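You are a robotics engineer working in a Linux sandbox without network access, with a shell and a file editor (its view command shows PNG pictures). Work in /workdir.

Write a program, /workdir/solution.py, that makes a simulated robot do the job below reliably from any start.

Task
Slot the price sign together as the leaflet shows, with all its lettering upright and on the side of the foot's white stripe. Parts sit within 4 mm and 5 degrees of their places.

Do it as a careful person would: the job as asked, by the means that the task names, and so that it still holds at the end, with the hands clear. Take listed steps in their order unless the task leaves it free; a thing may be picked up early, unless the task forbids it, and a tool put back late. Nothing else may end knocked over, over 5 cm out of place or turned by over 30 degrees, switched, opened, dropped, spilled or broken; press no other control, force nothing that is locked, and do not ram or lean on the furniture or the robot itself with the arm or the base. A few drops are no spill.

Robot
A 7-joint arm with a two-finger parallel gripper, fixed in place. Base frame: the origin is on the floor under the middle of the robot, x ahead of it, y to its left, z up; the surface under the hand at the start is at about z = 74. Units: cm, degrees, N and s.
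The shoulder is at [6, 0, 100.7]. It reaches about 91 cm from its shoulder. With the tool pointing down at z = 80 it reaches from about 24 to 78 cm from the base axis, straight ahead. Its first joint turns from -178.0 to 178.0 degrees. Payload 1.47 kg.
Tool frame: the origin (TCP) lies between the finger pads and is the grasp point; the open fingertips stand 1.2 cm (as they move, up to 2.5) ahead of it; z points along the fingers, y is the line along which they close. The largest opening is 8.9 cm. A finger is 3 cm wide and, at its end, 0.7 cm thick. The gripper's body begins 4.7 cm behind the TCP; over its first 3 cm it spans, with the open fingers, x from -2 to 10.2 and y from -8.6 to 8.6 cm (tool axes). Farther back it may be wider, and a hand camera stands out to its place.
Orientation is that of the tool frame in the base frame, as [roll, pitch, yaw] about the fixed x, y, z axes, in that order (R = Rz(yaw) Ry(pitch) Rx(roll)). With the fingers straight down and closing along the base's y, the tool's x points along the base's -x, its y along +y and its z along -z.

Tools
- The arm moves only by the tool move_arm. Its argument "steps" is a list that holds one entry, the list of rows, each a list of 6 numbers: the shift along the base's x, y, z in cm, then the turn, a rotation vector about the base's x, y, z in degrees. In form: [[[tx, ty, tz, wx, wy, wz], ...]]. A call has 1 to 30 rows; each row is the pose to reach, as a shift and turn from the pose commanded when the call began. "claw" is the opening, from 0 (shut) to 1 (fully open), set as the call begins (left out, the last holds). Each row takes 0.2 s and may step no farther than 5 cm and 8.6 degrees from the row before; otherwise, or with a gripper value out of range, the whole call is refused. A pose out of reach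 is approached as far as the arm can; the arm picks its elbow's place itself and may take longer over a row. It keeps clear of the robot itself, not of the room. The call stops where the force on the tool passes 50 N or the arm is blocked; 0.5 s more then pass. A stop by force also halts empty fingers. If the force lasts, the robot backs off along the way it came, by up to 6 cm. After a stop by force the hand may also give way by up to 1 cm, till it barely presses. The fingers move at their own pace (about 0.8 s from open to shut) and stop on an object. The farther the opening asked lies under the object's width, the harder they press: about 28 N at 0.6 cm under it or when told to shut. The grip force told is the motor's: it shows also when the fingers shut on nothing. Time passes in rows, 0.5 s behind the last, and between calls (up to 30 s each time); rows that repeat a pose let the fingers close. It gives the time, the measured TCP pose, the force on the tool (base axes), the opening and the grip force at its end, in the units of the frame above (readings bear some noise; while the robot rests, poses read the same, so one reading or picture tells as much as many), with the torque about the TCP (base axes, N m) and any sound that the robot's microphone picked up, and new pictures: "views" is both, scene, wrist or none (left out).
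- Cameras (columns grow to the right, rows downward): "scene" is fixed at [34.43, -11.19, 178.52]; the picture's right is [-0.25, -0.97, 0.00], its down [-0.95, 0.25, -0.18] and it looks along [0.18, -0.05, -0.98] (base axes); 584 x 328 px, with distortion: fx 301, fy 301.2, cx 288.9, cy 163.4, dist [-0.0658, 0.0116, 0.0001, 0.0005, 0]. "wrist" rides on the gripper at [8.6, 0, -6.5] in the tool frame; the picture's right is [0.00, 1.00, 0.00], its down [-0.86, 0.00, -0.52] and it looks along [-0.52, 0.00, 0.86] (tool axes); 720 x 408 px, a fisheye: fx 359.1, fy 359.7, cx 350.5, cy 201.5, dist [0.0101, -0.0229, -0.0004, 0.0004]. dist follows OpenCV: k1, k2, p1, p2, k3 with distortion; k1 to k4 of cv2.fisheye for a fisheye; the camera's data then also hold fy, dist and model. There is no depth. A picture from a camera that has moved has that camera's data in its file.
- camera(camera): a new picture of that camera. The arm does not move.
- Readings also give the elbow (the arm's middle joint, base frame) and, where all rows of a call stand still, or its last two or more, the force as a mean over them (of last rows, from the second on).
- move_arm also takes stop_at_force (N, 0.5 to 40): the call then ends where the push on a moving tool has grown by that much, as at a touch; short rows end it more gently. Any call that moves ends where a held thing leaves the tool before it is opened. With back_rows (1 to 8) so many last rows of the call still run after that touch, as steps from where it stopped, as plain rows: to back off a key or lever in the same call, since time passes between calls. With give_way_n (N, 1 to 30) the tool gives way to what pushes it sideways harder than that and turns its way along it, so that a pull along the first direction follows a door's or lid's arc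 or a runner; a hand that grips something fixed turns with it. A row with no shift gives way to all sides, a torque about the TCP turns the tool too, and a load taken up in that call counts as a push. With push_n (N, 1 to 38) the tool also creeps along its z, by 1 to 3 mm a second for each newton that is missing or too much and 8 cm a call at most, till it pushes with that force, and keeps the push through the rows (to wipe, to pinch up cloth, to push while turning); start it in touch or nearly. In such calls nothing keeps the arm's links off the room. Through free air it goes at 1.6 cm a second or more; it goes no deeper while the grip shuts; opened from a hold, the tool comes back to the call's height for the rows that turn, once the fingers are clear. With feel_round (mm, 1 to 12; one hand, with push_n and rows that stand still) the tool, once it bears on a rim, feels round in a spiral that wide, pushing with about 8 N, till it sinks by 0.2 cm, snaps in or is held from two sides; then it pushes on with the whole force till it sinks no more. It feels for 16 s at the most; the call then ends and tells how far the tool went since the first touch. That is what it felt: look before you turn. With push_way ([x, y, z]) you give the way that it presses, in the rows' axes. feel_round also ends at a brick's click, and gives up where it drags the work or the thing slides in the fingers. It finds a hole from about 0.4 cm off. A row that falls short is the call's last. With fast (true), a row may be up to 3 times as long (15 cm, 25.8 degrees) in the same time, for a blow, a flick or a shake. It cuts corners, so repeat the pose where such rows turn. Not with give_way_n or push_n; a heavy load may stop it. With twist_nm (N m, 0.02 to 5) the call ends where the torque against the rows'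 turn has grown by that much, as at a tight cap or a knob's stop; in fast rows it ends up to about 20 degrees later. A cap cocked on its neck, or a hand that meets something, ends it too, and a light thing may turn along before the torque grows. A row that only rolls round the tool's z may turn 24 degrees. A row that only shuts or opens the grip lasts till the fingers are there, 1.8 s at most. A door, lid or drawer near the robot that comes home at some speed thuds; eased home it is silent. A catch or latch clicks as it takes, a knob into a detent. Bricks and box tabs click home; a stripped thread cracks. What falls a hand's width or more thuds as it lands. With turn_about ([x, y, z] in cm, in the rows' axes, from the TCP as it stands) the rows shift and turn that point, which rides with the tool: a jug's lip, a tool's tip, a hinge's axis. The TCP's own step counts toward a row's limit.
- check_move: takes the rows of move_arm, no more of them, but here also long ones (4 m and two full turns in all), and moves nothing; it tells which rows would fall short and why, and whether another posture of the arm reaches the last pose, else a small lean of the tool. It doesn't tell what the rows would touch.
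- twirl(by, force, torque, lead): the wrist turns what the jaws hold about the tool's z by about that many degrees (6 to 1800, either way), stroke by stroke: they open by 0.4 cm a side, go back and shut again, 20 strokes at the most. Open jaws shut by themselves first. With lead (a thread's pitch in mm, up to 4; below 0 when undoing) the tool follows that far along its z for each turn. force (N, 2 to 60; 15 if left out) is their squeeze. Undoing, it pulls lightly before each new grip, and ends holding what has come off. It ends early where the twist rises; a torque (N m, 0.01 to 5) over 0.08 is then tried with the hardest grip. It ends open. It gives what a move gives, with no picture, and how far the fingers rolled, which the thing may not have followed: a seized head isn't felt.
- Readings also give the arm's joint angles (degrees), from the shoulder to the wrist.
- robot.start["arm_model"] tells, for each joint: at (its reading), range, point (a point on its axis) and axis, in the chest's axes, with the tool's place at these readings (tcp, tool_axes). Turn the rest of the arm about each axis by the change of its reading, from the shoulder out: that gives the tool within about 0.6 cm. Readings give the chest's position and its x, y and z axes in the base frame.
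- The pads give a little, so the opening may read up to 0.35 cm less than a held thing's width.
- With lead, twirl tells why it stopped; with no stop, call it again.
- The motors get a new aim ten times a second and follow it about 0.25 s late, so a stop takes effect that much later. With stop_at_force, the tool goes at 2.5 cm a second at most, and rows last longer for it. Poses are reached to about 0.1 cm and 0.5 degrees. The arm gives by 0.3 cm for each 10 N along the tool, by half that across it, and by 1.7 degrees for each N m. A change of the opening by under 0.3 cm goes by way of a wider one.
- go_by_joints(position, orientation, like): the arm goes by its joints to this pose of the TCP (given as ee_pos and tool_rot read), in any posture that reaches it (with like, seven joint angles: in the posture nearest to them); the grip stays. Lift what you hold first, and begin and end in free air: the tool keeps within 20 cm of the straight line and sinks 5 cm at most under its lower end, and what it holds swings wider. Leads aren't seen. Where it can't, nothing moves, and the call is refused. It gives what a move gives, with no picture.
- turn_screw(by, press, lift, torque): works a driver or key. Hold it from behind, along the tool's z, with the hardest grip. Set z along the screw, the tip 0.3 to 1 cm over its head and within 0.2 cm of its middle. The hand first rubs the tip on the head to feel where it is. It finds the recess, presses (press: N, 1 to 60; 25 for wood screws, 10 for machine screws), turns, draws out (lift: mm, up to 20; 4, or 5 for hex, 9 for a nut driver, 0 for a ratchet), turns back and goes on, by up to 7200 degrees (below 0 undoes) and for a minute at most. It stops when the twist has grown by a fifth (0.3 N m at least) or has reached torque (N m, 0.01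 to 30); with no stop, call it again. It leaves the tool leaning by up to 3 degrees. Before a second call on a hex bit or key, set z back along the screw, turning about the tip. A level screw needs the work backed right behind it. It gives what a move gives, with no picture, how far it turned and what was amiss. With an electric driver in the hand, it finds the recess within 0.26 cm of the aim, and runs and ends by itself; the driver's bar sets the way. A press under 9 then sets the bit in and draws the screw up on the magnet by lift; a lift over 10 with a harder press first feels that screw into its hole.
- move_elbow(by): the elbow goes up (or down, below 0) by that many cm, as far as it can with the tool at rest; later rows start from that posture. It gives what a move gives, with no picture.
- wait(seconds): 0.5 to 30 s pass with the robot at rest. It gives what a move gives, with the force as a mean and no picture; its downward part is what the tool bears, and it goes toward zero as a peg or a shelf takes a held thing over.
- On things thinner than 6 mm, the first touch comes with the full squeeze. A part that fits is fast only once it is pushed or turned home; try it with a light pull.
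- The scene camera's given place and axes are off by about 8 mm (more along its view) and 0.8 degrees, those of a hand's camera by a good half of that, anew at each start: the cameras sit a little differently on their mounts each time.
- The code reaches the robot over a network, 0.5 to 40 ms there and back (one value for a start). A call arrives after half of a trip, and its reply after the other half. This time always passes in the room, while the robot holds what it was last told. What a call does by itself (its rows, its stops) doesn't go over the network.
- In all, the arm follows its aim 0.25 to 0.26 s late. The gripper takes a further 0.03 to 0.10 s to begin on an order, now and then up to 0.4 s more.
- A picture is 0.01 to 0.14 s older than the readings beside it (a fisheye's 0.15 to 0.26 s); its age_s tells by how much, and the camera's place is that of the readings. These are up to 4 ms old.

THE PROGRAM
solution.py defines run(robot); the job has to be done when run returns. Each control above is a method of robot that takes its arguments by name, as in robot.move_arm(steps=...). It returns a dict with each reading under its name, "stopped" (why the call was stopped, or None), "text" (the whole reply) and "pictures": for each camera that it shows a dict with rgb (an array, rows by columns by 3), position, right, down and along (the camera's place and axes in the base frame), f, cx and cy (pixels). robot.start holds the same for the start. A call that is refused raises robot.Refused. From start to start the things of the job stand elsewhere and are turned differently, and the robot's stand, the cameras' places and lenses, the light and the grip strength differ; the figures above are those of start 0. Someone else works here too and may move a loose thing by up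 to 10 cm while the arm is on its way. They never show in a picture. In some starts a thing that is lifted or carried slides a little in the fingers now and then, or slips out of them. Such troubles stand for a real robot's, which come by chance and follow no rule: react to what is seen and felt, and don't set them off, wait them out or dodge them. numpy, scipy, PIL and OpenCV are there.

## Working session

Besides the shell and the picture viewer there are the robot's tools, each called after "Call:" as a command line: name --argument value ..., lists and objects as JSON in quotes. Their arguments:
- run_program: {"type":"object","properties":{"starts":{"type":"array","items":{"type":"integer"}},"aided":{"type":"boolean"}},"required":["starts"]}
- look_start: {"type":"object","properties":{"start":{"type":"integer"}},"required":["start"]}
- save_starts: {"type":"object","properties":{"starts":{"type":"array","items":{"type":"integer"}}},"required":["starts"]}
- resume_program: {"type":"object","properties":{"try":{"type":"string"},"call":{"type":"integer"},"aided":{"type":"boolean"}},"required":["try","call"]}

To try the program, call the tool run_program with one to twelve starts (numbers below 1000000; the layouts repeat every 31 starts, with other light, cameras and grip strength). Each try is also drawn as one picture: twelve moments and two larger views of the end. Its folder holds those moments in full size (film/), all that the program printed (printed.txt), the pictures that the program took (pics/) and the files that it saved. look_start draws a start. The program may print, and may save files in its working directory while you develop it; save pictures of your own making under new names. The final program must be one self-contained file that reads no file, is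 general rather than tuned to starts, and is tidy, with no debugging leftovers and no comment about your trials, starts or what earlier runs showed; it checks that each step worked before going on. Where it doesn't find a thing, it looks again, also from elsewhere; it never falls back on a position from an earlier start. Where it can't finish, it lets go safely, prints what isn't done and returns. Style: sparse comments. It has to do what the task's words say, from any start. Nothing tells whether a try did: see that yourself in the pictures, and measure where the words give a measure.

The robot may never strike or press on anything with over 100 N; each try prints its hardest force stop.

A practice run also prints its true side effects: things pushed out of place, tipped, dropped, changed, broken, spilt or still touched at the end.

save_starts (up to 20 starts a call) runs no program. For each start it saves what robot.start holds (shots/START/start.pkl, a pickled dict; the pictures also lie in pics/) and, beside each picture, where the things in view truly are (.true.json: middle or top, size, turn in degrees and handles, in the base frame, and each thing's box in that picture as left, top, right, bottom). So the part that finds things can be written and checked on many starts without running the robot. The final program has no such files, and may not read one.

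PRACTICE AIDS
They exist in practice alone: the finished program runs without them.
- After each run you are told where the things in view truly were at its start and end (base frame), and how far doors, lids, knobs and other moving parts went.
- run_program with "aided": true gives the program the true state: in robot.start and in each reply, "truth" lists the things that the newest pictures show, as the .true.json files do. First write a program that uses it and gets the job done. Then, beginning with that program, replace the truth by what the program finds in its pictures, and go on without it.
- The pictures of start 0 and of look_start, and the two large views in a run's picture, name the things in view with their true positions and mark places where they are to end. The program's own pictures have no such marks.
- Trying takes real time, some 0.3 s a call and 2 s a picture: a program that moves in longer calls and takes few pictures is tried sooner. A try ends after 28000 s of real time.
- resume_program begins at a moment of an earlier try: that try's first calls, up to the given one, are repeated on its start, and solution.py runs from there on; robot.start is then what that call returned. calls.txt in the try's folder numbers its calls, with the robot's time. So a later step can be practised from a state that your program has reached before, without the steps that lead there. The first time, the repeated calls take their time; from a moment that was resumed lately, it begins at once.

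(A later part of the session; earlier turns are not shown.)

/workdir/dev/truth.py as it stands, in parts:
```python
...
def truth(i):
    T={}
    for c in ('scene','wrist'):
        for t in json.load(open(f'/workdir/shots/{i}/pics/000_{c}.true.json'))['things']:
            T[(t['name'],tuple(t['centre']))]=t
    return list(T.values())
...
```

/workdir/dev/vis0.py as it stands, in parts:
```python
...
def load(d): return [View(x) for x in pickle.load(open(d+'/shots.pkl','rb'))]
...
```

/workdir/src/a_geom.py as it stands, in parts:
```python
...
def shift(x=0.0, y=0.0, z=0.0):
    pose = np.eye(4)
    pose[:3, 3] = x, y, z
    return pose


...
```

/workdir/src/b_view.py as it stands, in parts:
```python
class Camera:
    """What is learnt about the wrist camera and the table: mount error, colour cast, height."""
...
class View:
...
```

```bash
cd /workdir && ls -la . src dev && cat src/a_geom.py src/b_view.py
```

```text
.:
total 72
drwxr-xr-x  9 agent agent  4096 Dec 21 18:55 .
drwxr-xr-x 22 root  root   4096 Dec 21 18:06 ..
drwxr-xr-x  2 agent agent  4096 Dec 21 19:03 dev
drwxr-xr-x  2 agent agent  4096 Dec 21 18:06 pics
drwxr-xr-x 21 agent agent  4096 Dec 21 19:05 runs
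drwxr-xr-x 33 agent agent  4096 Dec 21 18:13 shots
-rw-r--r--  1 agent agent 31626 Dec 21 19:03 solution.py
drwxr-xr-x  2 agent agent  4096 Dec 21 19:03 src
drwxr-xr-x  3 agent agent  4096 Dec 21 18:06 start0
drwxr-xr-x  2 agent agent  4096 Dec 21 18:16 v

dev:
total 60
drwxr-xr-x 2 agent agent 4096 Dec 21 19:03 .
drwxr-xr-x 9 agent agent 4096 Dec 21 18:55 ..
-rw-r--r-- 1 agent agent 4858 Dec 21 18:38 base.py
-rw-r--r-- 1 agent agent  988 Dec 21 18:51 c1.py
-rw-r--r-- 1 agent agent  414 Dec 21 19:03 e1.py
-rw-r--r-- 1 agent agent  937 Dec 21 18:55 lib.py
-rw-r--r-- 1 agent agent 1980 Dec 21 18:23 m1.py
-rw-r--r-- 1 agent agent  664 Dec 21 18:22 mont.py
-rw-r--r-- 1 agent agent 1053 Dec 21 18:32 r1.py
-rw-r--r-- 1 agent agent 1530 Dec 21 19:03 rec.py
-rw-r--r-- 1 agent agent 1386 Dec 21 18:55 t1.py
-rw-r--r-- 1 agent agent  329 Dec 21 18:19 truth.py
-rw-r--r-- 1 agent agent 2089 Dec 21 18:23 vis0.py
-rw-r--r-- 1 agent agent  256 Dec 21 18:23 x1.npy

src:
total 40
drwxr-xr-x 2 agent agent  4096 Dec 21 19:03 .
drwxr-xr-x 9 agent agent  4096 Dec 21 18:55 ..
-rw-r--r-- 1 agent agent  3657 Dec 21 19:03 a_geom.py
-rw-r--r-- 1 agent agent 11366 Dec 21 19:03 b_view.py
-rw-r--r-- 1 agent agent  3440 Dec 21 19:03 c_search.py
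-rw-r--r-- 1 agent agent 11219 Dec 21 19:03 d_arm.py
"""Slot the price sign together: uprights, then blue, red and yellow slats, then the header.

Parts are found with the wrist camera by fitting their edges. Poses are 4x4 matrices in cm.
A part's x runs along the sign, its z is up and its lettering (or stripe) faces its -y.
"""
import itertools

import cv2
import numpy as np
from numpy.linalg import inv, norm
from scipy.spatial.transform import Rotation


class Trouble(Exception):
    """A step did not work out."""


def shift(x=0.0, y=0.0, z=0.0):
    pose = np.eye(4)
    pose[:3, 3] = x, y, z
    return pose


def spin(vector):
    pose = np.eye(4)
    pose[:3, :3] = Rotation.from_rotvec(vector, degrees=True).as_matrix()
    return pose


def turn(axis, degrees):
    return spin(np.eye(3)["xyz".index(axis)] * degrees)


def apply(pose, points):
    return points @ pose[:3, :3].T + pose[:3, 3]


def placed(pose, position):
    pose = pose.copy()
    pose[:3, 3] = position
    return pose


def turn_between(a, b):
    return Rotation.from_matrix(b[:3, :3] @ a[:3, :3].T).as_rotvec(degrees=True)


def apart(a, b):
    return norm(a[:3, 3] - b[:3, 3]), norm(turn_between(a, b))


def grid(*axes):
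    return np.stack(np.meshgrid(*axes, indexing="ij"), -1).reshape(-1, len(axes))


class Shape:
    """A box, perhaps with a chamfered tenon at each end, and sample points along its edges."""

    def __init__(self, colour, half, step, tenon=None):
        self.colour, self.half = colour, np.array(half)
        self.boxes = [self.half]
        self.edges = self.box_edges(self.half, step)
        if tenon:
            stem, tip = np.array(tenon) - [0, 0, 0.3], np.array(tenon) - [0.17, 0.17, 0]
            self.boxes += [stem, tip]
            body, stem, tip = self.edges, self.box_edges(stem, step), self.box_edges(tip, step / 1.5)
            self.edges = np.vstack([body[(body[:, 1, 1] == 0) | (abs(body[:, 0, 1]) > 0.65)],
                                    stem[(stem[:, 1, 2] == 1) & (abs(stem[:, 0, 2]) > half[2] + 0.1)],
                                    tip[tip[:, 1, 2] == 0]])
        self.corners = np.vstack([grid(*[(-h, h) for h in box]) for box in self.boxes])

    @staticmethod
    def box_edges(half, step):
        """Rows of point, direction and the normals of the two faces that meet there."""
        samples = []
        for axis, a, b in itertools.product(range(3), (-1, 1), (-1, 1)):
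            along, one, two = np.roll(np.eye(3), -axis, 0)
            for s in np.linspace(0.15 - half[axis], half[axis] - 0.15, max(4, int(2 * half[axis] / step))):
                samples.append([along * s + (one * a + two * b) * half, along, one * a, two * b])
        return np.array(samples)


FOOT = Shape("wood", (14.5, 4.5, 1.4), 0.5)
UPRIGHT = Shape("wood", (1.2, 1.1, 7.0), 0.25, tenon=(0.6, 0.8, 8.9))
HEADER = Shape("wood", (14.0, 1.5, 2.25), 0.4)
SLAT_HALVES = {"name": (7.05, 0.4, 2.3), "price": (3.05, 0.4, 2.3)}
REST_HALVES = {"name": (6.45, 7.2, 0.8), "price": (2.45, 7.2, 0.8)}
SLOT_PITCH, SLOT_FLOOR = 5.5, 0.6
MORTISES = (4.0, 11.5, -11.5)
BAYS = {"name": -3.75, "price": 7.75}
ROWS = ("blue", "red", "yellow")
TENON = 1.9
TABLE = 74.0
DOWN = turn("y", 180)
LENS = np.array([8.6, 0.0, -6.5])


def finger_reach(opening):
    return 1.2 + 1.3 * np.sqrt(max(0.0, 1 - (opening / 8.9) ** 2))


def finger_boxes(tool, opening):
    tip, boxes = finger_reach(opening), []
    for side in (-1, 1):
        boxes.append((tool @ shift(0, side * (opening / 2 + 0.6), tip / 2 - 1.4), (1.65, 0.6, tip / 2 + 1.6)))
        boxes.append((tool @ shift(0, side * (opening / 2 + 1.7), -3.9), (1.9, 1.6, 3.1)))
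    return boxes + [(tool @ shift(0, 0, -7.2), (2.4, 8.0, 2.8))]


class Camera:
    """What is learnt about the wrist camera and the table: mount error, colour cast, height."""

    def __init__(self):
        self.mount = np.eye(4)
        self.table = TABLE
        self.cast = None


class View:
    def __init__(self, camera, picture, tool, opening):
        self.camera, self.tool, self.opening = camera, tool, opening
        self.rgb = picture["rgb"].astype(np.float32)
        self.nominal = shift(*picture["position"])
        axes = np.array([picture["right"], picture["down"], picture["along"]]).T
        self.nominal[:3, :3] = Rotation.from_matrix(axes).as_matrix()
        self.focal = np.array([picture["f"], picture["fy"]])
        self.middle = np.array([picture["cx"], picture["cy"]])
        self.distortion = np.r_[picture["dist"][3::-1], 1.0]
        self.maps = {}

    @property
    def pose(self):
        return self.nominal @ self.camera.mount

    def project(self, points):
        local = apply(inv(self.pose), points)
        radius = np.hypot(local[..., 0], local[..., 1]) + 1e-9
        angle = np.arctan2(radius, local[..., 2])
        bent = angle * np.polyval(self.distortion, np.minimum(angle, 1.3) ** 2)
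        return local[..., :2] * (bent / radius)[..., None] * self.focal + self.middle

    def slope(self, points, normals):
        """Pixels that an edge moves along its normal for each cm that its point moves."""
        moved = self.project(points[:, None] + np.eye(3) * 0.01) - self.project(points)[:, None]
        return (moved * normals[:, None]).sum(2) / 0.01

    def sees(self, points, boxes=()):
        pixels = self.project(points)
        size = np.array(self.rgb.shape[1::-1])
        seen = ((pixels > 3) & (pixels < size - 4)).all(1)
        seen &= norm((pixels - self.middle) / self.focal, axis=1) < 0.97
        for pose, half in finger_boxes(self.tool, self.opening) + list(boxes):
            back = inv(pose)
            start = apply(back, points)
            ray = apply(back, self.pose[:3, 3]) - start + 1e-9
            one, two = (-np.array(half) - start) / ray, (np.array(half) - start) / ray
            enter = np.maximum(np.minimum(one, two).max(1), 0)
            leave = np.minimum(np.maximum(one, two).min(1), 1)
            seen &= (leave - enter) * norm(ray, axis=1) < 0.05
        return seen

    def tones(self):
        """Log red/green, log blue/green and log green."""
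        if "tones" not in self.maps:
            red, green, blue = cv2.split(np.log(cv2.GaussianBlur(self.rgb, (0, 0), 0.8) + 5))
            self.maps["tones"] = cv2.merge([red - green, blue - green, green])
        return self.maps["tones"]

    def likeness(self, colour):
        if colour not in self.maps:
            red, blue, _ = cv2.split(self.tones() - self.camera.cast)
            margin = {
                "wood": np.minimum.reduce([(red - 0.6 * blue - 0.15) * 5, (red - 0.13) * 6, (1.0 - red) * 3]),
                "red": (red - 0.85) * 2,
                "yellow": np.minimum((-blue - 0.55) * 2.5, (0.8 - red) * 3),
                "blue": (blue - red - 0.5) * 2,
                "table": np.minimum(0.13 - red, 0.2 - abs(blue)) * 8,
            }[colour]
            self.maps[colour] = np.clip(0.5 + margin, 0, 1).astype(np.float32)
        return self.maps[colour]

    def sample(self, image, pixels):
        flat = pixels.reshape(-1, 2).astype(np.float32)
        padded = np.resize(flat, (len(flat) // 256 + 1, 256, 2))
        values = cv2.remap(image, padded, None, cv2.INTER_LINEAR, borderMode=cv2.BORDER_REPLICATE)
        return values.reshape(-1, *image.shape[2:])[:len(flat)].reshape(pixels.shape[:-1] + image.shape[2:])

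    def colour_at(self, colour, points):
        return self.sample(self.likeness(colour), self.project(points))

    def find_edges(self, shape, pose, radius, boxes, outline):
        """Where the shape's edge samples lie in the picture: by its colour's outline, or by any contrast."""
        edges = shape.edges @ pose[:3, :3].T
        points = edges[:, 0] + pose[:3, 3]
        sight = self.pose[:3, 3] - points
        facing = (edges[:, 2:] * sight[:, None]).sum(2) / norm(sight, axis=1)[:, None]
        keep = (facing.max(1) > 0.06) & ((facing.min(1) < 0) | (not outline))
        keep[keep] = self.sees(points[keep], list(boxes) + [(pose, box - 0.03) for box in shape.boxes])
        edges, points = edges[keep], points[keep]
        pixels = self.project(points)
        along = self.project(points + edges[:, 1] * 0.05) - pixels
        along /= norm(along, axis=1)[:, None] + 1e-9
        normals = along[:, ::-1] * [1, -1]
        outward = self.project(points + (edges[:, 2] + edges[:, 3]) * 0.05) - pixels
        normals *= np.where((normals * outward).sum(1) < 0, -1, 1)[:, None]

        steps = np.arange(-radius - 1.5, radius + 1.51, 0.5)
        line = pixels[:, None] + normals[:, None] * steps[:, None]
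        image = self.likeness(shape.colour) if outline else self.rgb
        profile = sum(self.sample(image, line + along[:, None] * k) for k in (-1.5, 0, 1.5)) / 3
        if outline:
            strength = (profile[:, :-4] - profile[:, 4:]) / 0.15
        else:
            strength = norm(profile[:, :-4] - profile[:, 4:], axis=2) / (4 + 0.04 * profile.mean((1, 2)))[:, None]
        steps, rows = steps[2:-2], np.arange(len(points))
        peak = (strength[:, 1:-1] >= strength[:, :-2]) & (strength[:, 1:-1] > strength[:, 2:])
        merit = peak * np.sqrt(np.maximum(strength[:, 1:-1], 0)) * np.exp(-0.5 * (steps[1:-1] / radius) ** 2)
        best = merit.argmax(1) + 1
        left, top, right = (strength[rows, best + k] for k in (-1, 0, 1))
        offset = steps[best] + np.clip(0.25 * (left - right) / (left - 2 * top + right - 1e-6), -0.5, 0.5)
        weight = np.clip(top / 3, 0, 1) * (top > 1) * peak[rows, best - 1]
        on_table = points[:, 2] < self.camera.table + 0.3
        return dict(view=self, points=shape.edges[keep, 0], pixels=pixels + normals * offset[:, None],
                    normals=normals, weight=weight, trust=np.where(on_table, 0.25, 1.0))


def misses(found, pose):
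    view, points = found["view"], apply(pose, found["points"])
    miss = ((found["pixels"] - view.project(points)) * found["normals"]).sum(1)
    return miss, view.slope(points, found["normals"]), points


def motion_rows(slope, points, frame):
    """Change of each miss for a shift (cm) and turn (degrees) about and along the frame's axes."""
    arm = np.cross(points - frame[:3, 3], slope)
    return np.hstack([slope @ frame[:3, :3], np.radians(arm @ frame[:3, :3])])


def nudge(change):
    return shift(*change[:3]) @ spin(change[3:])


class Fit:
    """The pose at which rigidly joined shapes best match the edges in some views.

    pieces are (shape, pose in the whole); freedom is the spread allowed for each shift and turn
    in the axes of `axes`; reach is how far (cm) an edge may lie from where it is expected.
    """

    def __init__(self, pieces, pose, views, freedom, reach, boxes=(), axes=None):
        self.pieces, self.views = pieces, views
        frame = placed(np.eye(4) if axes is None else axes, pose[:3, 3])
        freedom = np.array(freedom, float)
        prior = np.diag(1 / np.maximum(freedom, 1e-5) ** 2)
        change, self.pose = np.zeros(6), pose
        for stage in (reach, reach * 0.6, reach * 0.3, 0, 0):
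            self.found = []
            for view, (shape, place) in itertools.product(views, pieces):
                others = [(self.pose @ p, box - 0.03) for s, p in pieces if p is not place for box in s.boxes]
                scale = view.focal[0] / norm((self.pose @ place)[:3, 3] - view.pose[:3, 3])
                radius = np.clip(round(stage * scale), 3, 40) if stage else 2
                found = view.find_edges(shape, self.pose @ place, radius, others + list(boxes), stage > 0)
                found.update(points=apply(place, found["points"]), spread=radius / 3)
                self.found.append(found)
            for _ in range(3):
                matrix, vector = prior.copy(), -prior @ change
                for found in self.found:
                    miss, slope, points = misses(found, self.pose)
                    rows = motion_rows(slope, points, placed(frame, self.pose[:3, 3]))
                    weight = found["weight"] * found["trust"] / (1 + (miss / found["spread"]) ** 2)
                    matrix += rows.T @ (rows * weight[:, None])
                    vector += rows.T @ (miss * weight)
                change += np.linalg.solve(matrix, vector)
                self.pose = frame @ nudge(change) @ inv(frame) @ pose
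        self.change, self.doubt = change, np.sqrt(np.diag(inv(matrix)))
        self.judge(frame, boxes)

    def judge(self, frame, boxes):
        """match: the least share, over the part's axes, of expected edges that were met. tint: colour agreement."""
        met, expected, tints = np.zeros(3), np.zeros(3), []
        for found in self.found:
            miss, slope, _ = misses(found, self.pose)
            share = (slope @ self.pose[:3, :3]) ** 2
            share *= (found["trust"] / (share.sum(1) + 1e-9))[:, None]
            expected += share.sum(0)
            met += share[(abs(miss) < 1.0) & (found["weight"] > 0)].sum(0)
        self.seen = expected.sum()
        self.match = min([met.sum() / (self.seen + 1e-9)] + list((met + 1) / (expected + 1)))
        for view, (shape, place) in itertools.product(self.views, self.pieces[:1]):
            pose = self.pose @ place
            inside = apply(pose, shape.half * grid(*[np.linspace(-0.85, 0.85, 7 if h > 2 else 2) * min(1, h / 2)
                                                     for h in shape.half]))
            tints.extend(view.colour_at(shape.colour, inside[view.sees(inside, boxes)]))
        self.tint = float(np.mean(tints)) if tints else 0.0

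    @property
    def good(self):
        return self.seen > 25 and self.match > 0.5 and self.tint > 0.55


def calibrate(camera, fits):
    """Adjust the camera's mount, the table's height and the poses of things lying on it, all together."""
    count = 7 + 3 * len(fits)
    prior = np.diag(1 / np.r_[0.6, 0.6, 1.0, 0.6, 0.6, 0.6, 1.0, np.full(count - 7, 50.0)] ** 2)
    for _ in range(4):
        so_far = np.r_[camera.mount[:3, 3], turn_between(np.eye(4), camera.mount), camera.table - TABLE]
        matrix, vector = prior.copy(), -prior @ np.r_[so_far, np.zeros(count - 7)]
        for i, fit in enumerate(fits):
            for found in fit.found:
                miss, slope, points = misses(found, fit.pose)
                rows = np.zeros((len(miss), count))
                rows[:, :6] = -motion_rows(slope, points, found["view"].pose)
                own = motion_rows(slope, points, shift(*fit.pose[:3, 3]))
                rows[:, 6], rows[:, 7 + 3 * i:10 + 3 * i] = own[:, 2], own[:, [0, 1, 5]]
                weight = found["weight"] * found["trust"] / (1 + (miss / max(0.5, np.median(abs(np.r_[miss, 0])))) ** 2)
                matrix += rows.T @ (rows * weight[:, None])
                vector += rows.T @ (miss * weight)
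        change = np.linalg.solve(matrix, vector)
        camera.mount = camera.mount @ nudge(change[:6])
        camera.table += change[6]
        for fit, (x, y, yaw) in zip(fits, change[7:].reshape(-1, 3)):
            fit.pose = placed(turn("z", yaw) @ fit.pose, fit.pose[:3, 3] + [x, y, change[6]])
```

```bash
cd /workdir && cat src/c_search.py src/d_arm.py dev/e1.py dev/rec.py dev/lib.py dev/truth.py
```

```text
CELL = 0.4
AREA_X, AREA_Y = np.arange(18, 92, CELL), np.arange(-82, 50, CELL)
ON_TABLE = (3, 3, 0, 0, 0, 6)


def footprint_map(views, colour, heights, boxes):
    """For each table cell, how well an upright column there shows the colour in all views."""
    cells = grid(AREA_X, AREA_Y)
    total, weight = np.full(len(cells), 3e-6), np.full(len(cells), 1e-5)
    for view in views:
        columns = [np.c_[cells, np.full(len(cells), z)] for z in heights]
        trust = view.sees(columns[-1], boxes) / ((columns[-1] - view.pose[:3, 3]) ** 2).sum(1)
        total += trust * np.min([view.colour_at(colour, column) for column in columns], 0)
        weight += trust
    return (total / weight).reshape(len(AREA_X), -1).astype(np.float32)


def blank_out(chart, boxes, margin):
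    for pose, half in boxes:
        corners = apply(pose, grid(*[(-h - margin, h + margin) for h in half]))
        cells = np.round((corners[:, 1::-1] - [AREA_Y[0], AREA_X[0]]) / CELL).astype(np.int32)
        cv2.fillConvexPoly(chart, cv2.convexHull(cells), 0.1)


def rectangles(chart, half, count):
    """The best places (x, y, yaw) for a rectangle on the chart, with nothing like it just around."""
    size = int((norm(half) + 2) / CELL)
    offsets = grid(*[np.arange(-size, size + 1) * CELL] * 2)
    best, yaws = np.full(chart.shape, -1.0), np.zeros(chart.shape)
    for yaw in np.arange(0, 180, 3 if max(half) > 10 else 5):
        outside = (abs(offsets @ turn("z", yaw)[:2, :2]) - half).max(1).reshape(2 * size + 1, -1)
        inner, ring = np.clip(0.5 - outside / CELL, 0, 1), (outside > 0.6) & (outside < 1.6)
        score = cv2.filter2D(chart, -1, (inner / inner.sum() - ring / ring.sum()).astype(np.float32))
        yaws[score > best] = yaw
        best = np.maximum(best, score)
    for _ in range(count):
        i, j = np.unravel_index(best.argmax(), best.shape)
        if best[i, j] < 0.2:
            return
        yield AREA_X[i], AREA_Y[j], yaws[i, j]
        cv2.circle(best, (int(j), int(i)), int(max(2.5, max(half) / 2) / CELL), -1.0, -1)


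def search(views, shape, attitude, floor, taken, screens, count=4):
    """Fits of the shape resting in this attitude at height floor, away from the boxes already taken."""
    extent = abs(attitude[:3, :3]) @ shape.half
    top = floor + 2 * extent[2]
    chart = footprint_map(views, shape.colour, (max(floor + 0.2, top - 2.9), top - 0.2), screens)
    blank_out(chart, taken, 0.3)
    for x, y, yaw in rectangles(chart, extent[:2], count):
        pose = shift(x, y, floor + extent[2]) @ turn("z", yaw) @ attitude
        yield Fit([(shape, np.eye(4))], pose, views, ON_TABLE, 1.2, list(taken) + list(screens))


def face_marks(view, shape, pose, boxes):
    """How strongly the face on the part's -y stands out as lettered; None if this view doesn't tell."""
    width = min(6.0, shape.half[0] - 1.9)
    points = apply(pose, grid(np.arange(-width, width, 0.12), [-shape.half[1] - 0.01], np.arange(-1.0, 1.2, 0.12)))
    points = points[view.sees(points, list(boxes) + [(pose, shape.half)])]
    if len(points) < 250:
        return None
    middle = points.mean(0)
    along, up = view.project(middle + pose[:3, [0, 2]].T) - view.project(middle)
    if abs(along[0] * up[1] - along[1] * up[0]) < 2.6 * max(norm(along), norm(up)):
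        return None
    tone = view.sample(view.tones(), view.project(points))[:, 2]
    return float(np.percentile(abs(tone - np.median(tone)), 96))


def hand_points(opening):
    """Points on the hand in the tool frame, each standing for a ball: (points, radii)."""
    side, tip = opening / 2, finger_reach(opening)
    groups = [
        (grid((-1.15, 0, 1.15), (-side - 0.35, side + 0.35), np.linspace(0, tip - 0.35, 3)), 0.35),
        (grid((-0.7, 0.7), (-side - 1.0, side + 1.0), (-1.2, -2.4)), 0.9),
        (grid((-1, 1), (-side - 2.6, side + 2.6), (-4.2, -6.0)), 1.4),
        (grid((-1.7, 0, 1.7), (-3.2, 0, 3.2), (-8.6, -11, -13.5)), 2.1),
        (grid((5, 7, 9), (-1, 1), (-7.6, -9.8)), 2.0),
        (grid([0], [0], np.arange(-17, -28, -2.5)), 5.0),
    ]
    return np.vstack([p for p, _ in groups]), np.concatenate([np.full(len(p), r) for p, r in groups])


def gap_to(points, radii, boxes):
    gap = 99.0
    for pose, half in boxes:
        beyond = abs(apply(inv(pose), points)) - half
        gap = min(gap, (norm(np.maximum(beyond, 0), axis=1) + np.minimum(beyond.max(1), 0) - radii).min())
    return gap


class Arm:
    def __init__(self, robot, camera):
        self.robot, self.camera = robot, camera
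        model = robot.start["arm_model"]
        self.zero, self.range = np.array(model["at"]), np.array(model["range"])
        self.pivots, self.axes = np.array(model["point"]), np.array(model["axis"])
        self.axes /= norm(self.axes, axis=1)[:, None]
        self.chest, self.home = shift(*robot.start["chest position"]), shift(*model["tcp"])
        self.chest[:3, :3], self.home[:3, :3] = np.array(robot.start["chest axes"]).T, np.array(model["tool_axes"]).T
        self.shoulder = apply(self.chest, self.pivots[1])
        self.span = norm(self.pivots[3] - self.pivots[1]) + norm(self.pivots[5] - self.pivots[3])
        self.wrist = apply(inv(self.home), self.pivots[5])
        self.load = np.zeros((0, 3))
        self.ceiling = TABLE + 21.5
        self.read(robot.start)
        self.aim = self.tool

    def read(self, reply):
        self.tool = shift(*reply["ee_pos"])
        self.tool[:3, :3] = Rotation.from_euler("xyz", reply["tool_rot"], degrees=True).as_matrix()
        self.joints, self.opening = np.array(reply["joint angles"]), reply["gripper_width"]
        self.force = np.array(reply.get("mean force", reply["force"]))
        self.stopped = reply["stopped"]
        if self.stopped:
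            self.aim = self.tool
        return reply

    def forward(self, joints):
        rotation, origin, pivots, axes = self.chest[:3, :3], self.chest[:3, 3], [], []
        turns = Rotation.from_rotvec(self.axes * (joints - self.zero)[:, None], degrees=True).as_matrix()
        for step, pivot, axis in zip(turns, self.pivots, self.axes):
            pivots.append(rotation @ pivot + origin)
            axes.append(rotation @ axis)
            origin, rotation = origin + rotation @ (pivot - step @ pivot), rotation @ step
        pose = shift(*origin)
        pose[:3, :3] = rotation
        return pose @ self.home, np.array(pivots), np.array(axes)

    def solve(self, tool, joints):
        for _ in range(40):
            pose, pivots, axes = self.forward(joints)
            error = np.r_[tool[:3, 3] - pose[:3, 3], np.radians(turn_between(pose, tool)) * 30]
            if norm(error) < 0.03:
                return joints
            jacobian = np.vstack([np.cross(axes, pose[:3, 3] - pivots).T, axes.T * 30])
            step = np.degrees(jacobian.T @ np.linalg.solve(jacobian @ jacobian.T + np.eye(6), error))
            joints = np.clip(joints + step * min(1, 25 / abs(step).max()), self.range[:, 0] + 8, self.range[:, 1] - 8)
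        return None

    def slack(self, tool):
        """How much farther (cm) the arm could stretch at this pose."""
        local = apply(inv(tool), self.shoulder)
        return self.span - np.hypot(norm(local[:2]) - norm(self.wrist[:2]), local[2] - self.wrist[2])

    def strain(self, joints):
        middle, half = self.range.mean(1), np.ptp(self.range, axis=1) / 2
        return (2 * (((joints - middle) / half) ** 6).sum() + (joints[2] / 130) ** 2 + (joints[4] / 250) ** 2
                + 0.4 * np.exp(-(joints[5] / 18) ** 2) + max(0, joints[3] - 155) / 6 + max(0, 24 - joints[3]))

    def link_points(self, joints):
        pivots = self.forward(joints)[1]
        return np.linspace(pivots[3], pivots[5], 7), np.full(7, 6.5)

    def posture(self, tool, boxes=()):
        """The easiest joint angles for this pose and their cost; (None, inf) if there are none."""
        best = None, np.inf
        if self.slack(tool) < 0.2:
            return best
        bearing = np.degrees(np.arctan2(*(tool[:3, 3] - self.shoulder)[1::-1]))
        for swivel, roll in itertools.product((-45, 0, 45), (-110, 0, 110)):
            joints = self.solve(tool, np.array([bearing - swivel, 15, swivel, 100, 0, 65, roll]))
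            if joints is not None:
                points, radii = self.link_points(joints)
                gap = min(gap_to(points, radii, boxes), (points[:, 2] - radii).min() - self.camera.table)
                cost = self.strain(joints) + abs(joints - self.joints).max() / 900 + max(0, 3 - gap)
                best = min(best, (joints, cost), key=lambda option: option[1])
        return best

    def outline(self, tool):
        points, radii = hand_points(self.opening)
        return apply(tool, np.vstack([points, self.load])), np.r_[radii, np.zeros(len(self.load))]

    def headroom(self, tool):
        points, radii = self.outline(tool)
        return (points[:, 2] - radii).min() - self.ceiling

    def within_reach(self, tool, slack):
        inward = np.r_[(self.shoulder - tool[:3, 3])[:2], 0]
        for _ in range(120):
            if self.slack(tool) >= slack:
                break
            tool = shift(*inward / norm(inward) * 0.25) @ tool
        return tool

    def ladder(self, tool):
        """Poses from this one up to the travelling height, drawn in only as far as the reach needs."""
        rise, slack = max(0.0, 0.5 - self.headroom(tool)), min(self.slack(tool), 3.0)
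        heights = np.linspace(0, rise, int(rise / 4) + 2)[1:]
        return [self.within_reach(shift(z=h) @ tool, min(3.0, slack + 0.15 * h)) for h in heights]

    def send(self, rows, opening=None, look=False, **options):
        if opening is not None:
            options["claw"] = float(np.clip(opening / 8.88, 0, 1))
        if look:
            options["views"] = "wrist"
        reply = self.read(self.robot.move_arm(steps=[[[float(v) for v in row] for row in rows]], **options))
        return View(self.camera, reply["pictures"]["wrist"], self.tool, self.opening) if look else None

    def move(self, *path, guard=None, rest=0, opening=None, look=False, pace=4.5):
        """Go straight through these poses. With a guard (N) a touch ends the move, else it is trouble."""
        poses, last = [], self.aim
        for pose in path:
            step, angle = pose[:3, 3] - last[:3, 3], turn_between(last, pose)
            count = max(1, int(np.ceil(max(norm(step) / pace, norm(angle) / 8))))
            poses += [placed(spin(angle * k / count) @ last, last[:3, 3] + step * k / count) for k in range(1, count + 1)]
            last = pose
        poses += [last] * (2 if look else rest)
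        view, options = None, {"stop_at_force": guard} if guard else {}
        for first in range(0, len(poses), 30):
            rows = [np.r_[p[:3, 3] - self.aim[:3, 3], turn_between(self.aim, p)] for p in poses[first:first + 30]]
            self.aim = poses[first:first + 30][-1]
            view = self.send(rows, opening, look and first + 30 >= len(poses), **options)
            if self.stopped:
                if guard and "force" in self.stopped:
                    break
                raise Trouble("the arm was stopped: " + self.stopped)
        return view

    def slide(self, offset, **options):
        return self.move(shift(*offset) @ self.aim, **options)

    def settle(self, target, point=(0, 0, 0), tolerance=0.06):
        """Trim the aim till this point of the tool frame is where the target pose puts it."""
        point = np.array(point, float)
        for _ in range(4):
            error, angle = apply(target, point) - apply(self.tool, point), turn_between(self.tool, target)
            if norm(angle) > 0.55:
                self.move(placed(spin(angle) @ self.aim, self.aim[:3, 3] + target[:3, 3] - self.tool[:3, 3]), rest=1)
            elif norm(error[:2]) > tolerance or abs(error[2]) > 0.12:
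                self.slide(error, rest=1)
            else:
                return

    def grip(self, opening, look=False):
        return self.send([np.zeros(6)] * 2, opening, look)

    def rise(self, opening=None):
        if self.headroom(self.aim) < 0:
            self.move(*self.ladder(self.aim), opening=opening)

    def swing(self, goal, splits=4):
        """Change the posture at travelling height, by way of raised postures where the way would sag."""
        tools = [self.forward(joints)[0] for joints in np.linspace(self.joints, goal, 13)]
        line = np.linspace(tools[0][:3, 3], tools[-1][:3, 3], 13)
        heights = [tool[2, 3] for tool in tools]
        clear = (min(map(self.headroom, tools[1:])) > -1.3 and min(heights) > min(heights[0], heights[-1]) - 3
                 and norm([tool[:3, 3] for tool in tools] - line, axis=1).max() < 14
                 and max(depth_at_back(*self.outline(tool)) for tool in tools[1:-1]) < 2)
        if clear or not splits:
            angles = Rotation.from_matrix(tools[-1][:3, :3]).as_euler("xyz", degrees=True)
            try:
                self.aim, before = tools[-1], self.aim
                self.read(self.robot.go_by_joints(position=tools[-1][:3, 3].tolist(), orientation=angles.tolist(),
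                                                  like=goal.tolist()))
                if self.stopped:
                    raise Trouble("the arm was stopped: " + self.stopped)
                return
            except self.robot.Refused:
                self.aim = before
                if not splits:
                    raise Trouble("the arm found no way")
        via = tools[6]
        via = shift(z=max(0.0, line[6, 2] - via[2, 3], 1.5 - self.headroom(via))) @ via
        via = self.within_reach(shift(x=-max(0.0, depth_at_back(*self.outline(via)))) @ via, 4)
        middle = self.solve(via, (self.joints + goal) / 2)
        if middle is None:
            raise Trouble("the arm found no way")
        self.swing(middle, splits - 1)
        self.swing(goal, splits - 1)

    def travel(self, tool, joints=None, opening=None, look=False):
        """Up, over and down to this pose."""
        joints = self.posture(tool)[0] if joints is None else joints
        self.rise(opening)
        ladder = self.ladder(tool)
        for pose in [tool] + ladder:
            joints = joints if joints is None else self.solve(pose, joints)
        if joints is None:
            raise Trouble("a pose is out of reach")
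        self.swing(joints)
        return self.move(*ladder[-2::-1], tool, opening=opening, look=look)


def depth_at_back(points, radii):
    """How far these balls reach into the back of the table, where the leaflet and the glasses stand."""
    return (points[:, 0] + radii - 78 - 0.35 * (points[:, 2] - TABLE)).max()


def camera_at(position, heading, lean):
    tool = turn("z", heading + 180) @ turn("y", lean) @ DOWN
    return placed(tool, np.array(position) - tool[:3, :3] @ LENS)


def run(robot):
    cam = Camera(); arm = Arm(robot, cam)
    for pos, h, l in (((60, 8, 116), 0, 31), ((58, -36, 116), 0, 31), ((55, -36, 106), -90, 0), ((50, 2, 106), 70, 0)):
        arm.travel(camera_at(pos, h, l), opening=8.9, look=True)


class _Rec:
    def __init__(s, robot):
        import time
        s.r = robot; s.start = robot.start; s.Refused = robot.Refused; s.log = [('start', {}, robot.start)]; s.t0 = time.time()
    def __getattr__(s, name):
        def call(**kw):
            try:
                r = getattr(s.r, name)(**kw)
            except s.Refused as e:
                s.log.append((name, kw, str(e))); print('   #', name, 'REFUSED', e); raise
            s.log.append((name, kw, r))
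            if 'ee_pos' in r:
                snd = [l for l in r['text'].split('\n') if l.startswith(('sound', 'heard', 'micro'))]
                print('   #%d %.1f' % (len(s.log) - 1, r['clock']), name[:4], r['ee_pos'], r['tool_rot'], [int(v) for v in r['joint angles']], 'F', r.get('mean force', r['force']), 'w', r['gripper_width'], 'PIC' if r.get('pictures') else '', (r['stopped'] or '')[:90], snd or '')
            return r
        return call
    def save(s):
        import pickle, time
        for _, _, r in s.log:
            if isinstance(r, dict):
                for p in (r.get('pictures') or {}).values():
                    if isinstance(p['rgb'], np.ndarray): p['rgb'] = cv2.imencode('.png', p['rgb'])[1].tobytes()
        pickle.dump(s.log, open('log.pkl', 'wb'))
        print('real seconds', round(time.time() - s.t0), 'cpu', round(time.process_time()))


_run = run


def run(robot):
    np.set_printoptions(precision=2, suppress=True, linewidth=200)
    rec = _Rec(robot)
    try:
        _run(rec)
    finally:
        rec.save()
import glob,pickle,sys,os
exec(''.join(open(f).read() for f in sorted(glob.glob('/workdir/src/[a-y]*.py'))))
np.set_printoptions(precision=2,suppress=True,linewidth=170)
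def oldviews(d,cam):
    out=[]
    for s in pickle.load(open(d+'/shots.pkl','rb')):
        T=shift(*s['p']); T[:3,:3]=s['R']; out.append(View(cam,s['pic'],T,s['w']))
    return out
def yawof(T): return np.degrees(np.arctan2(T[1,0],T[0,0]))
def draw(v,fits,scale=1):
    im=cv2.resize(np.clip(v.rgb,0,255).astype('u1')[...,::-1],None,fx=scale,fy=scale,interpolation=cv2.INTER_CUBIC).copy()
    for fit in fits:
        for f in fit.found:
            if f['view'] is not v: continue
            m,_,P=misses(f,fit.pose)
            for u,mm,w in zip(v.project(P),m,f['weight']):
                cv2.circle(im,tuple(int(k) for k in np.round((u+.5)*scale-.5)),0 if scale<2 else 1,(0,255,0) if abs(mm)<1 and w>0 else (255,0,255),-1)
    return im
from mont import mont
import json,pickle,numpy as np
def truth(i):
    T={}
    for c in ('scene','wrist'):
        for t in json.load(open(f'/workdir/shots/{i}/pics/000_{c}.true.json'))['things']:
            T[(t['name'],tuple(t['centre']))]=t
    return list(T.values())
def start(i): return pickle.load(open(f'/workdir/shots/{i}/start.pkl','rb'))
```

```bash
cd /workdir; cat dev/t1.py; ls runs
```

```text
from lib import *
import time
cam=Camera(); V=oldviews('../runs/005_start0',cam)[:13]
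cam.cast=np.array([-.17,-.21,4.7],'f4')
LIE=turn('x',90)
things=[(FOOT,shift(66.8,-20.2,75.4)@turn('z',-99)),(UPRIGHT,shift(49.3,-37.4,75.1)@turn('z',-68)@LIE),(UPRIGHT,shift(60.4,-46,75.1)@turn('z',-83)@LIE),(UPRIGHT,shift(60,-55.2,75.1)@turn('z',-74)@LIE),(HEADER,shift(41.2,-22.5,76.25)@turn('z',16))]
for sel,vs in (([0],V[:5]),([0],V),([1],V),(range(5),V)):
    cam.mount=np.eye(4); cam.table=74
    poses=[things[i][1] for i in sel]; t0=time.time()
    for reach in (1.5,.6,.3):
        fits=[]
        for i,p in zip(sel,poses):
            # single view fits give the matches
            f=None; found=[]
            for v in vs:
                g=Fit([(things[i][0],np.eye(4))],p,[v],[2,2,2 if reach>.5 else .05,0,0,3],reach)
                if g.good: found+=g.found; f=g
            f.found=found; f.pose=p; fits.append(f)
        calibrate(cam,fits); poses=[f.pose for f in fits]
        print(reach,[len(f.found) for f in fits],cam.mount[:3,3],turn_between(np.eye(4),cam.mount),round(cam.table,2),[ (f.pose[:2,3],round(yawof(f.pose),2)) for f in fits][:2],round(time.time()-t0,1))
for v in V:
    s=''
    for (sh,_),p in zip(things,poses):
        g=Fit([(sh,np.eye(4))],p,[v],[2,2,0,0,0,3],.6)
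        s+=f' | {g.change[[0,1,5]]} {g.seen:3.0f} {g.match:.2f} {g.tint:.2f}'
    print(s)
002_start1
004_start0
005_start0
006_start0
007_start0
008_start0
009_start0
010_start1
010_start11
010_start14
010_start17
010_start21
010_start22
010_start25
010_start27
010_start29
010_start30
010_start5
010_start8
```

```bash
cd /workdir/dev && cat mont.py && cat >> lib.py <<'EOF'
def loadlog(d):
    log=pickle.load(open(d+'/log.pkl','rb'))
    for _,_,r in log:
        if isinstance(r,dict):
            for p in (r.get('pictures') or {}).values():
                if isinstance(p['rgb'],bytes): p['rgb']=cv2.imdecode(np.frombuffer(p['rgb'],'u1'),1)
    return log
def toolof(r):
    T=shift(*r['ee_pos']); T[:3,:3]=Rotation.from_euler('xyz',r['tool_rot'],degrees=True).as_matrix(); return T
def logviews(d,cam,start=False):
    out=[]
    for n,(name,kw,r) in enumerate(loadlog(d)):
        if isinstance(r,dict) and 'wrist' in (r.get('pictures') or {}) and 'ee_pos' in r and (start or n):
            v=View(cam,r['pictures']['wrist'],toolof(r),r['gripper_width']); v.n=n; out.append(v)
    return out
EOF
python3 -c "
from lib import *
ims=[]
for s in (1,5,22):
    V=logviews(f'../runs/010_start{s}',Camera())
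    ims+= [np.clip(v.rgb,0,255).astype('u1')[...,::-1] for v in V]
rows=[np.hstack(ims[i:i+2]) for i in range(0,8,2)]
cv2.imwrite('../v/a.png',np.vstack(rows))
from truth import truth
for t in truth(1): print(t)
"
```

```text
import sys,pickle,cv2,numpy as np
def mont(ims,cols,out,scale=1):
    ims=[cv2.resize(i,None,fx=scale,fy=scale,interpolation=cv2.INTER_CUBIC if scale>1 else cv2.INTER_AREA) for i in ims]
    while len(ims)%cols: ims.append(ims[0]*0)
    cv2.imwrite(out,np.vstack([np.hstack(ims[i:i+cols]) for i in range(0,len(ims),cols)]))
if __name__=='__main__':
    S=pickle.load(open(sys.argv[1]+'/shots.pkl','rb'))
    idx=eval(sys.argv[2]); ims=[]
    for i in idx:
        im=S[i]['pic']['rgb'][...,::-1].copy(); cv2.putText(im,str(i),(5,25),0,.8,(0,255,255),2); ims.append(im)
    mont(ims,int(sys.argv[3]),'/workdir/v/a.png',float(sys.argv[4]) if len(sys.argv)>4 else 1)
{'name': 'sign foot', 'centre': [61.7, -22.1, 75.4], 'size': [29.0, 9.0, 2.8], 'yaw': -77.0, 'tilt': 0, 'foot_top_z': [74.0, 76.8], 'box': [150, 168, 387, 283]}
{'name': 'grooved upright', 'centre': [66.4, -43.3, 75.1], 'size': [2.4, 2.2, 17.8], 'yaw': -95.0, 'tilt': 90, 'foot_top_z': [74.0, 76.2], 'box': [110, 197, 154, 297]}
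{'name': 'grooved upright', 'centre': [56.2, -48.9, 75.1], 'size': [2.4, 2.2, 17.8], 'yaw': -87.0, 'tilt': 90, 'foot_top_z': [74.0, 76.2], 'box': [56, 125, 112, 245]}
{'name': 'grooved upright', 'centre': [57.8, -59.9, 75.1], 'size': [2.4, 2.2, 17.8], 'yaw': -77.0, 'tilt': 90, 'foot_top_z': [74.0, 76.2], 'box': [14, 143, 72, 249]}
{'name': 'blue name slat', 'centre': [60.1, 3.9, 76.9], 'size': [14.1, 0.8, 4.6], 'yaw': -81.0, 'tilt': 0, 'foot_top_z': [74.6, 79.2], 'box': [417, 206, 538, 249]}
{'name': 'red name slat', 'centre': [49.3, 2.2, 76.9], 'size': [14.1, 0.8, 4.6], 'yaw': -81.0, 'tilt': 0, 'foot_top_z': [74.6, 79.2], 'box': [410, 119, 550, 164]}
{'name': 'yellow name slat', 'centre': [54.7, 3.0, 76.9], 'size': [14.1, 0.8, 4.6], 'yaw': -81.0, 'tilt': 0, 'foot_top_z': [74.6, 79.2], 'box': [414, 165, 543, 208]}
{'name': 'blue price slat', 'centre': [72.3, -0.7, 76.9], 'size': [6.1, 0.8, 4.6], 'yaw': -91.0, 'tilt': 0, 'foot_top_z': [74.6, 79.2], 'box': [403, 284, 453, 314]}
{'name': 'red price slat', 'centre': [77.8, -0.8, 76.9], 'size': [6.1, 0.8, 4.6], 'yaw': -91.0, 'tilt': 0, 'foot_top_z': [74.6, 79.2], 'box': [399, 311, 446, 340]}
{'name': 'yellow price slat', 'centre': [66.8, -0.7, 76.9], 'size': [6.1, 0.8, 4.6], 'yaw': -91.0, 'tilt': 0, 'foot_top_z': [74.6, 79.2], 'box': [407, 256, 462, 285]}
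{'name': 'header rail', 'centre': [45.1, -27.2, 76.2], 'size': [28.0, 3.0, 4.5], 'yaw': -105.0, 'tilt': 0, 'foot_top_z': [74.0, 78.5], 'box': [72, 40, 331, 162]}
{'name': 'name slat rest', 'centre': [54.7, 3.0, 74.8], 'size': [12.9, 14.4, 1.6], 'yaw': -81.0, 'tilt': 0, 'foot_top_z': [74.0, 75.6], 'box': [414, 105, 532, 224]}
{'name': 'price slat rest', 'centre': [72.3, -0.7, 74.8], 'size': [4.9, 14.4, 1.6], 'yaw': -91.0, 'tilt': 0, 'foot_top_z': [74.0, 75.6], 'box': [403, 245, 452, 317]}
{'name': 'red line plug', 'centre': [50.0, 18.4, 74.8], 'size': [1.6, 1.6, 5.3], 'yaw': -18.0, 'tilt': 90, 'foot_top_z': [74.0, 75.6], 'box': [570, 138, 605, 155]}
{'name': 'blue line plug', 'centre': [55.4, 18.4, 74.8], 'size': [1.6, 1.6, 5.3], 'yaw': -18.0, 'tilt': 90, 'foot_top_z': [74.0, 75.6], 'box': [561, 177, 595, 192]}
{'name': 'yellow line plug', 'centre': [60.8, 18.4, 74.8], 'size': [1.6, 1.6, 5.3], 'yaw': -18.0, 'tilt': 90, 'foot_top_z': [74.0, 75.6], 'box': [550, 213, 583, 226]}
```

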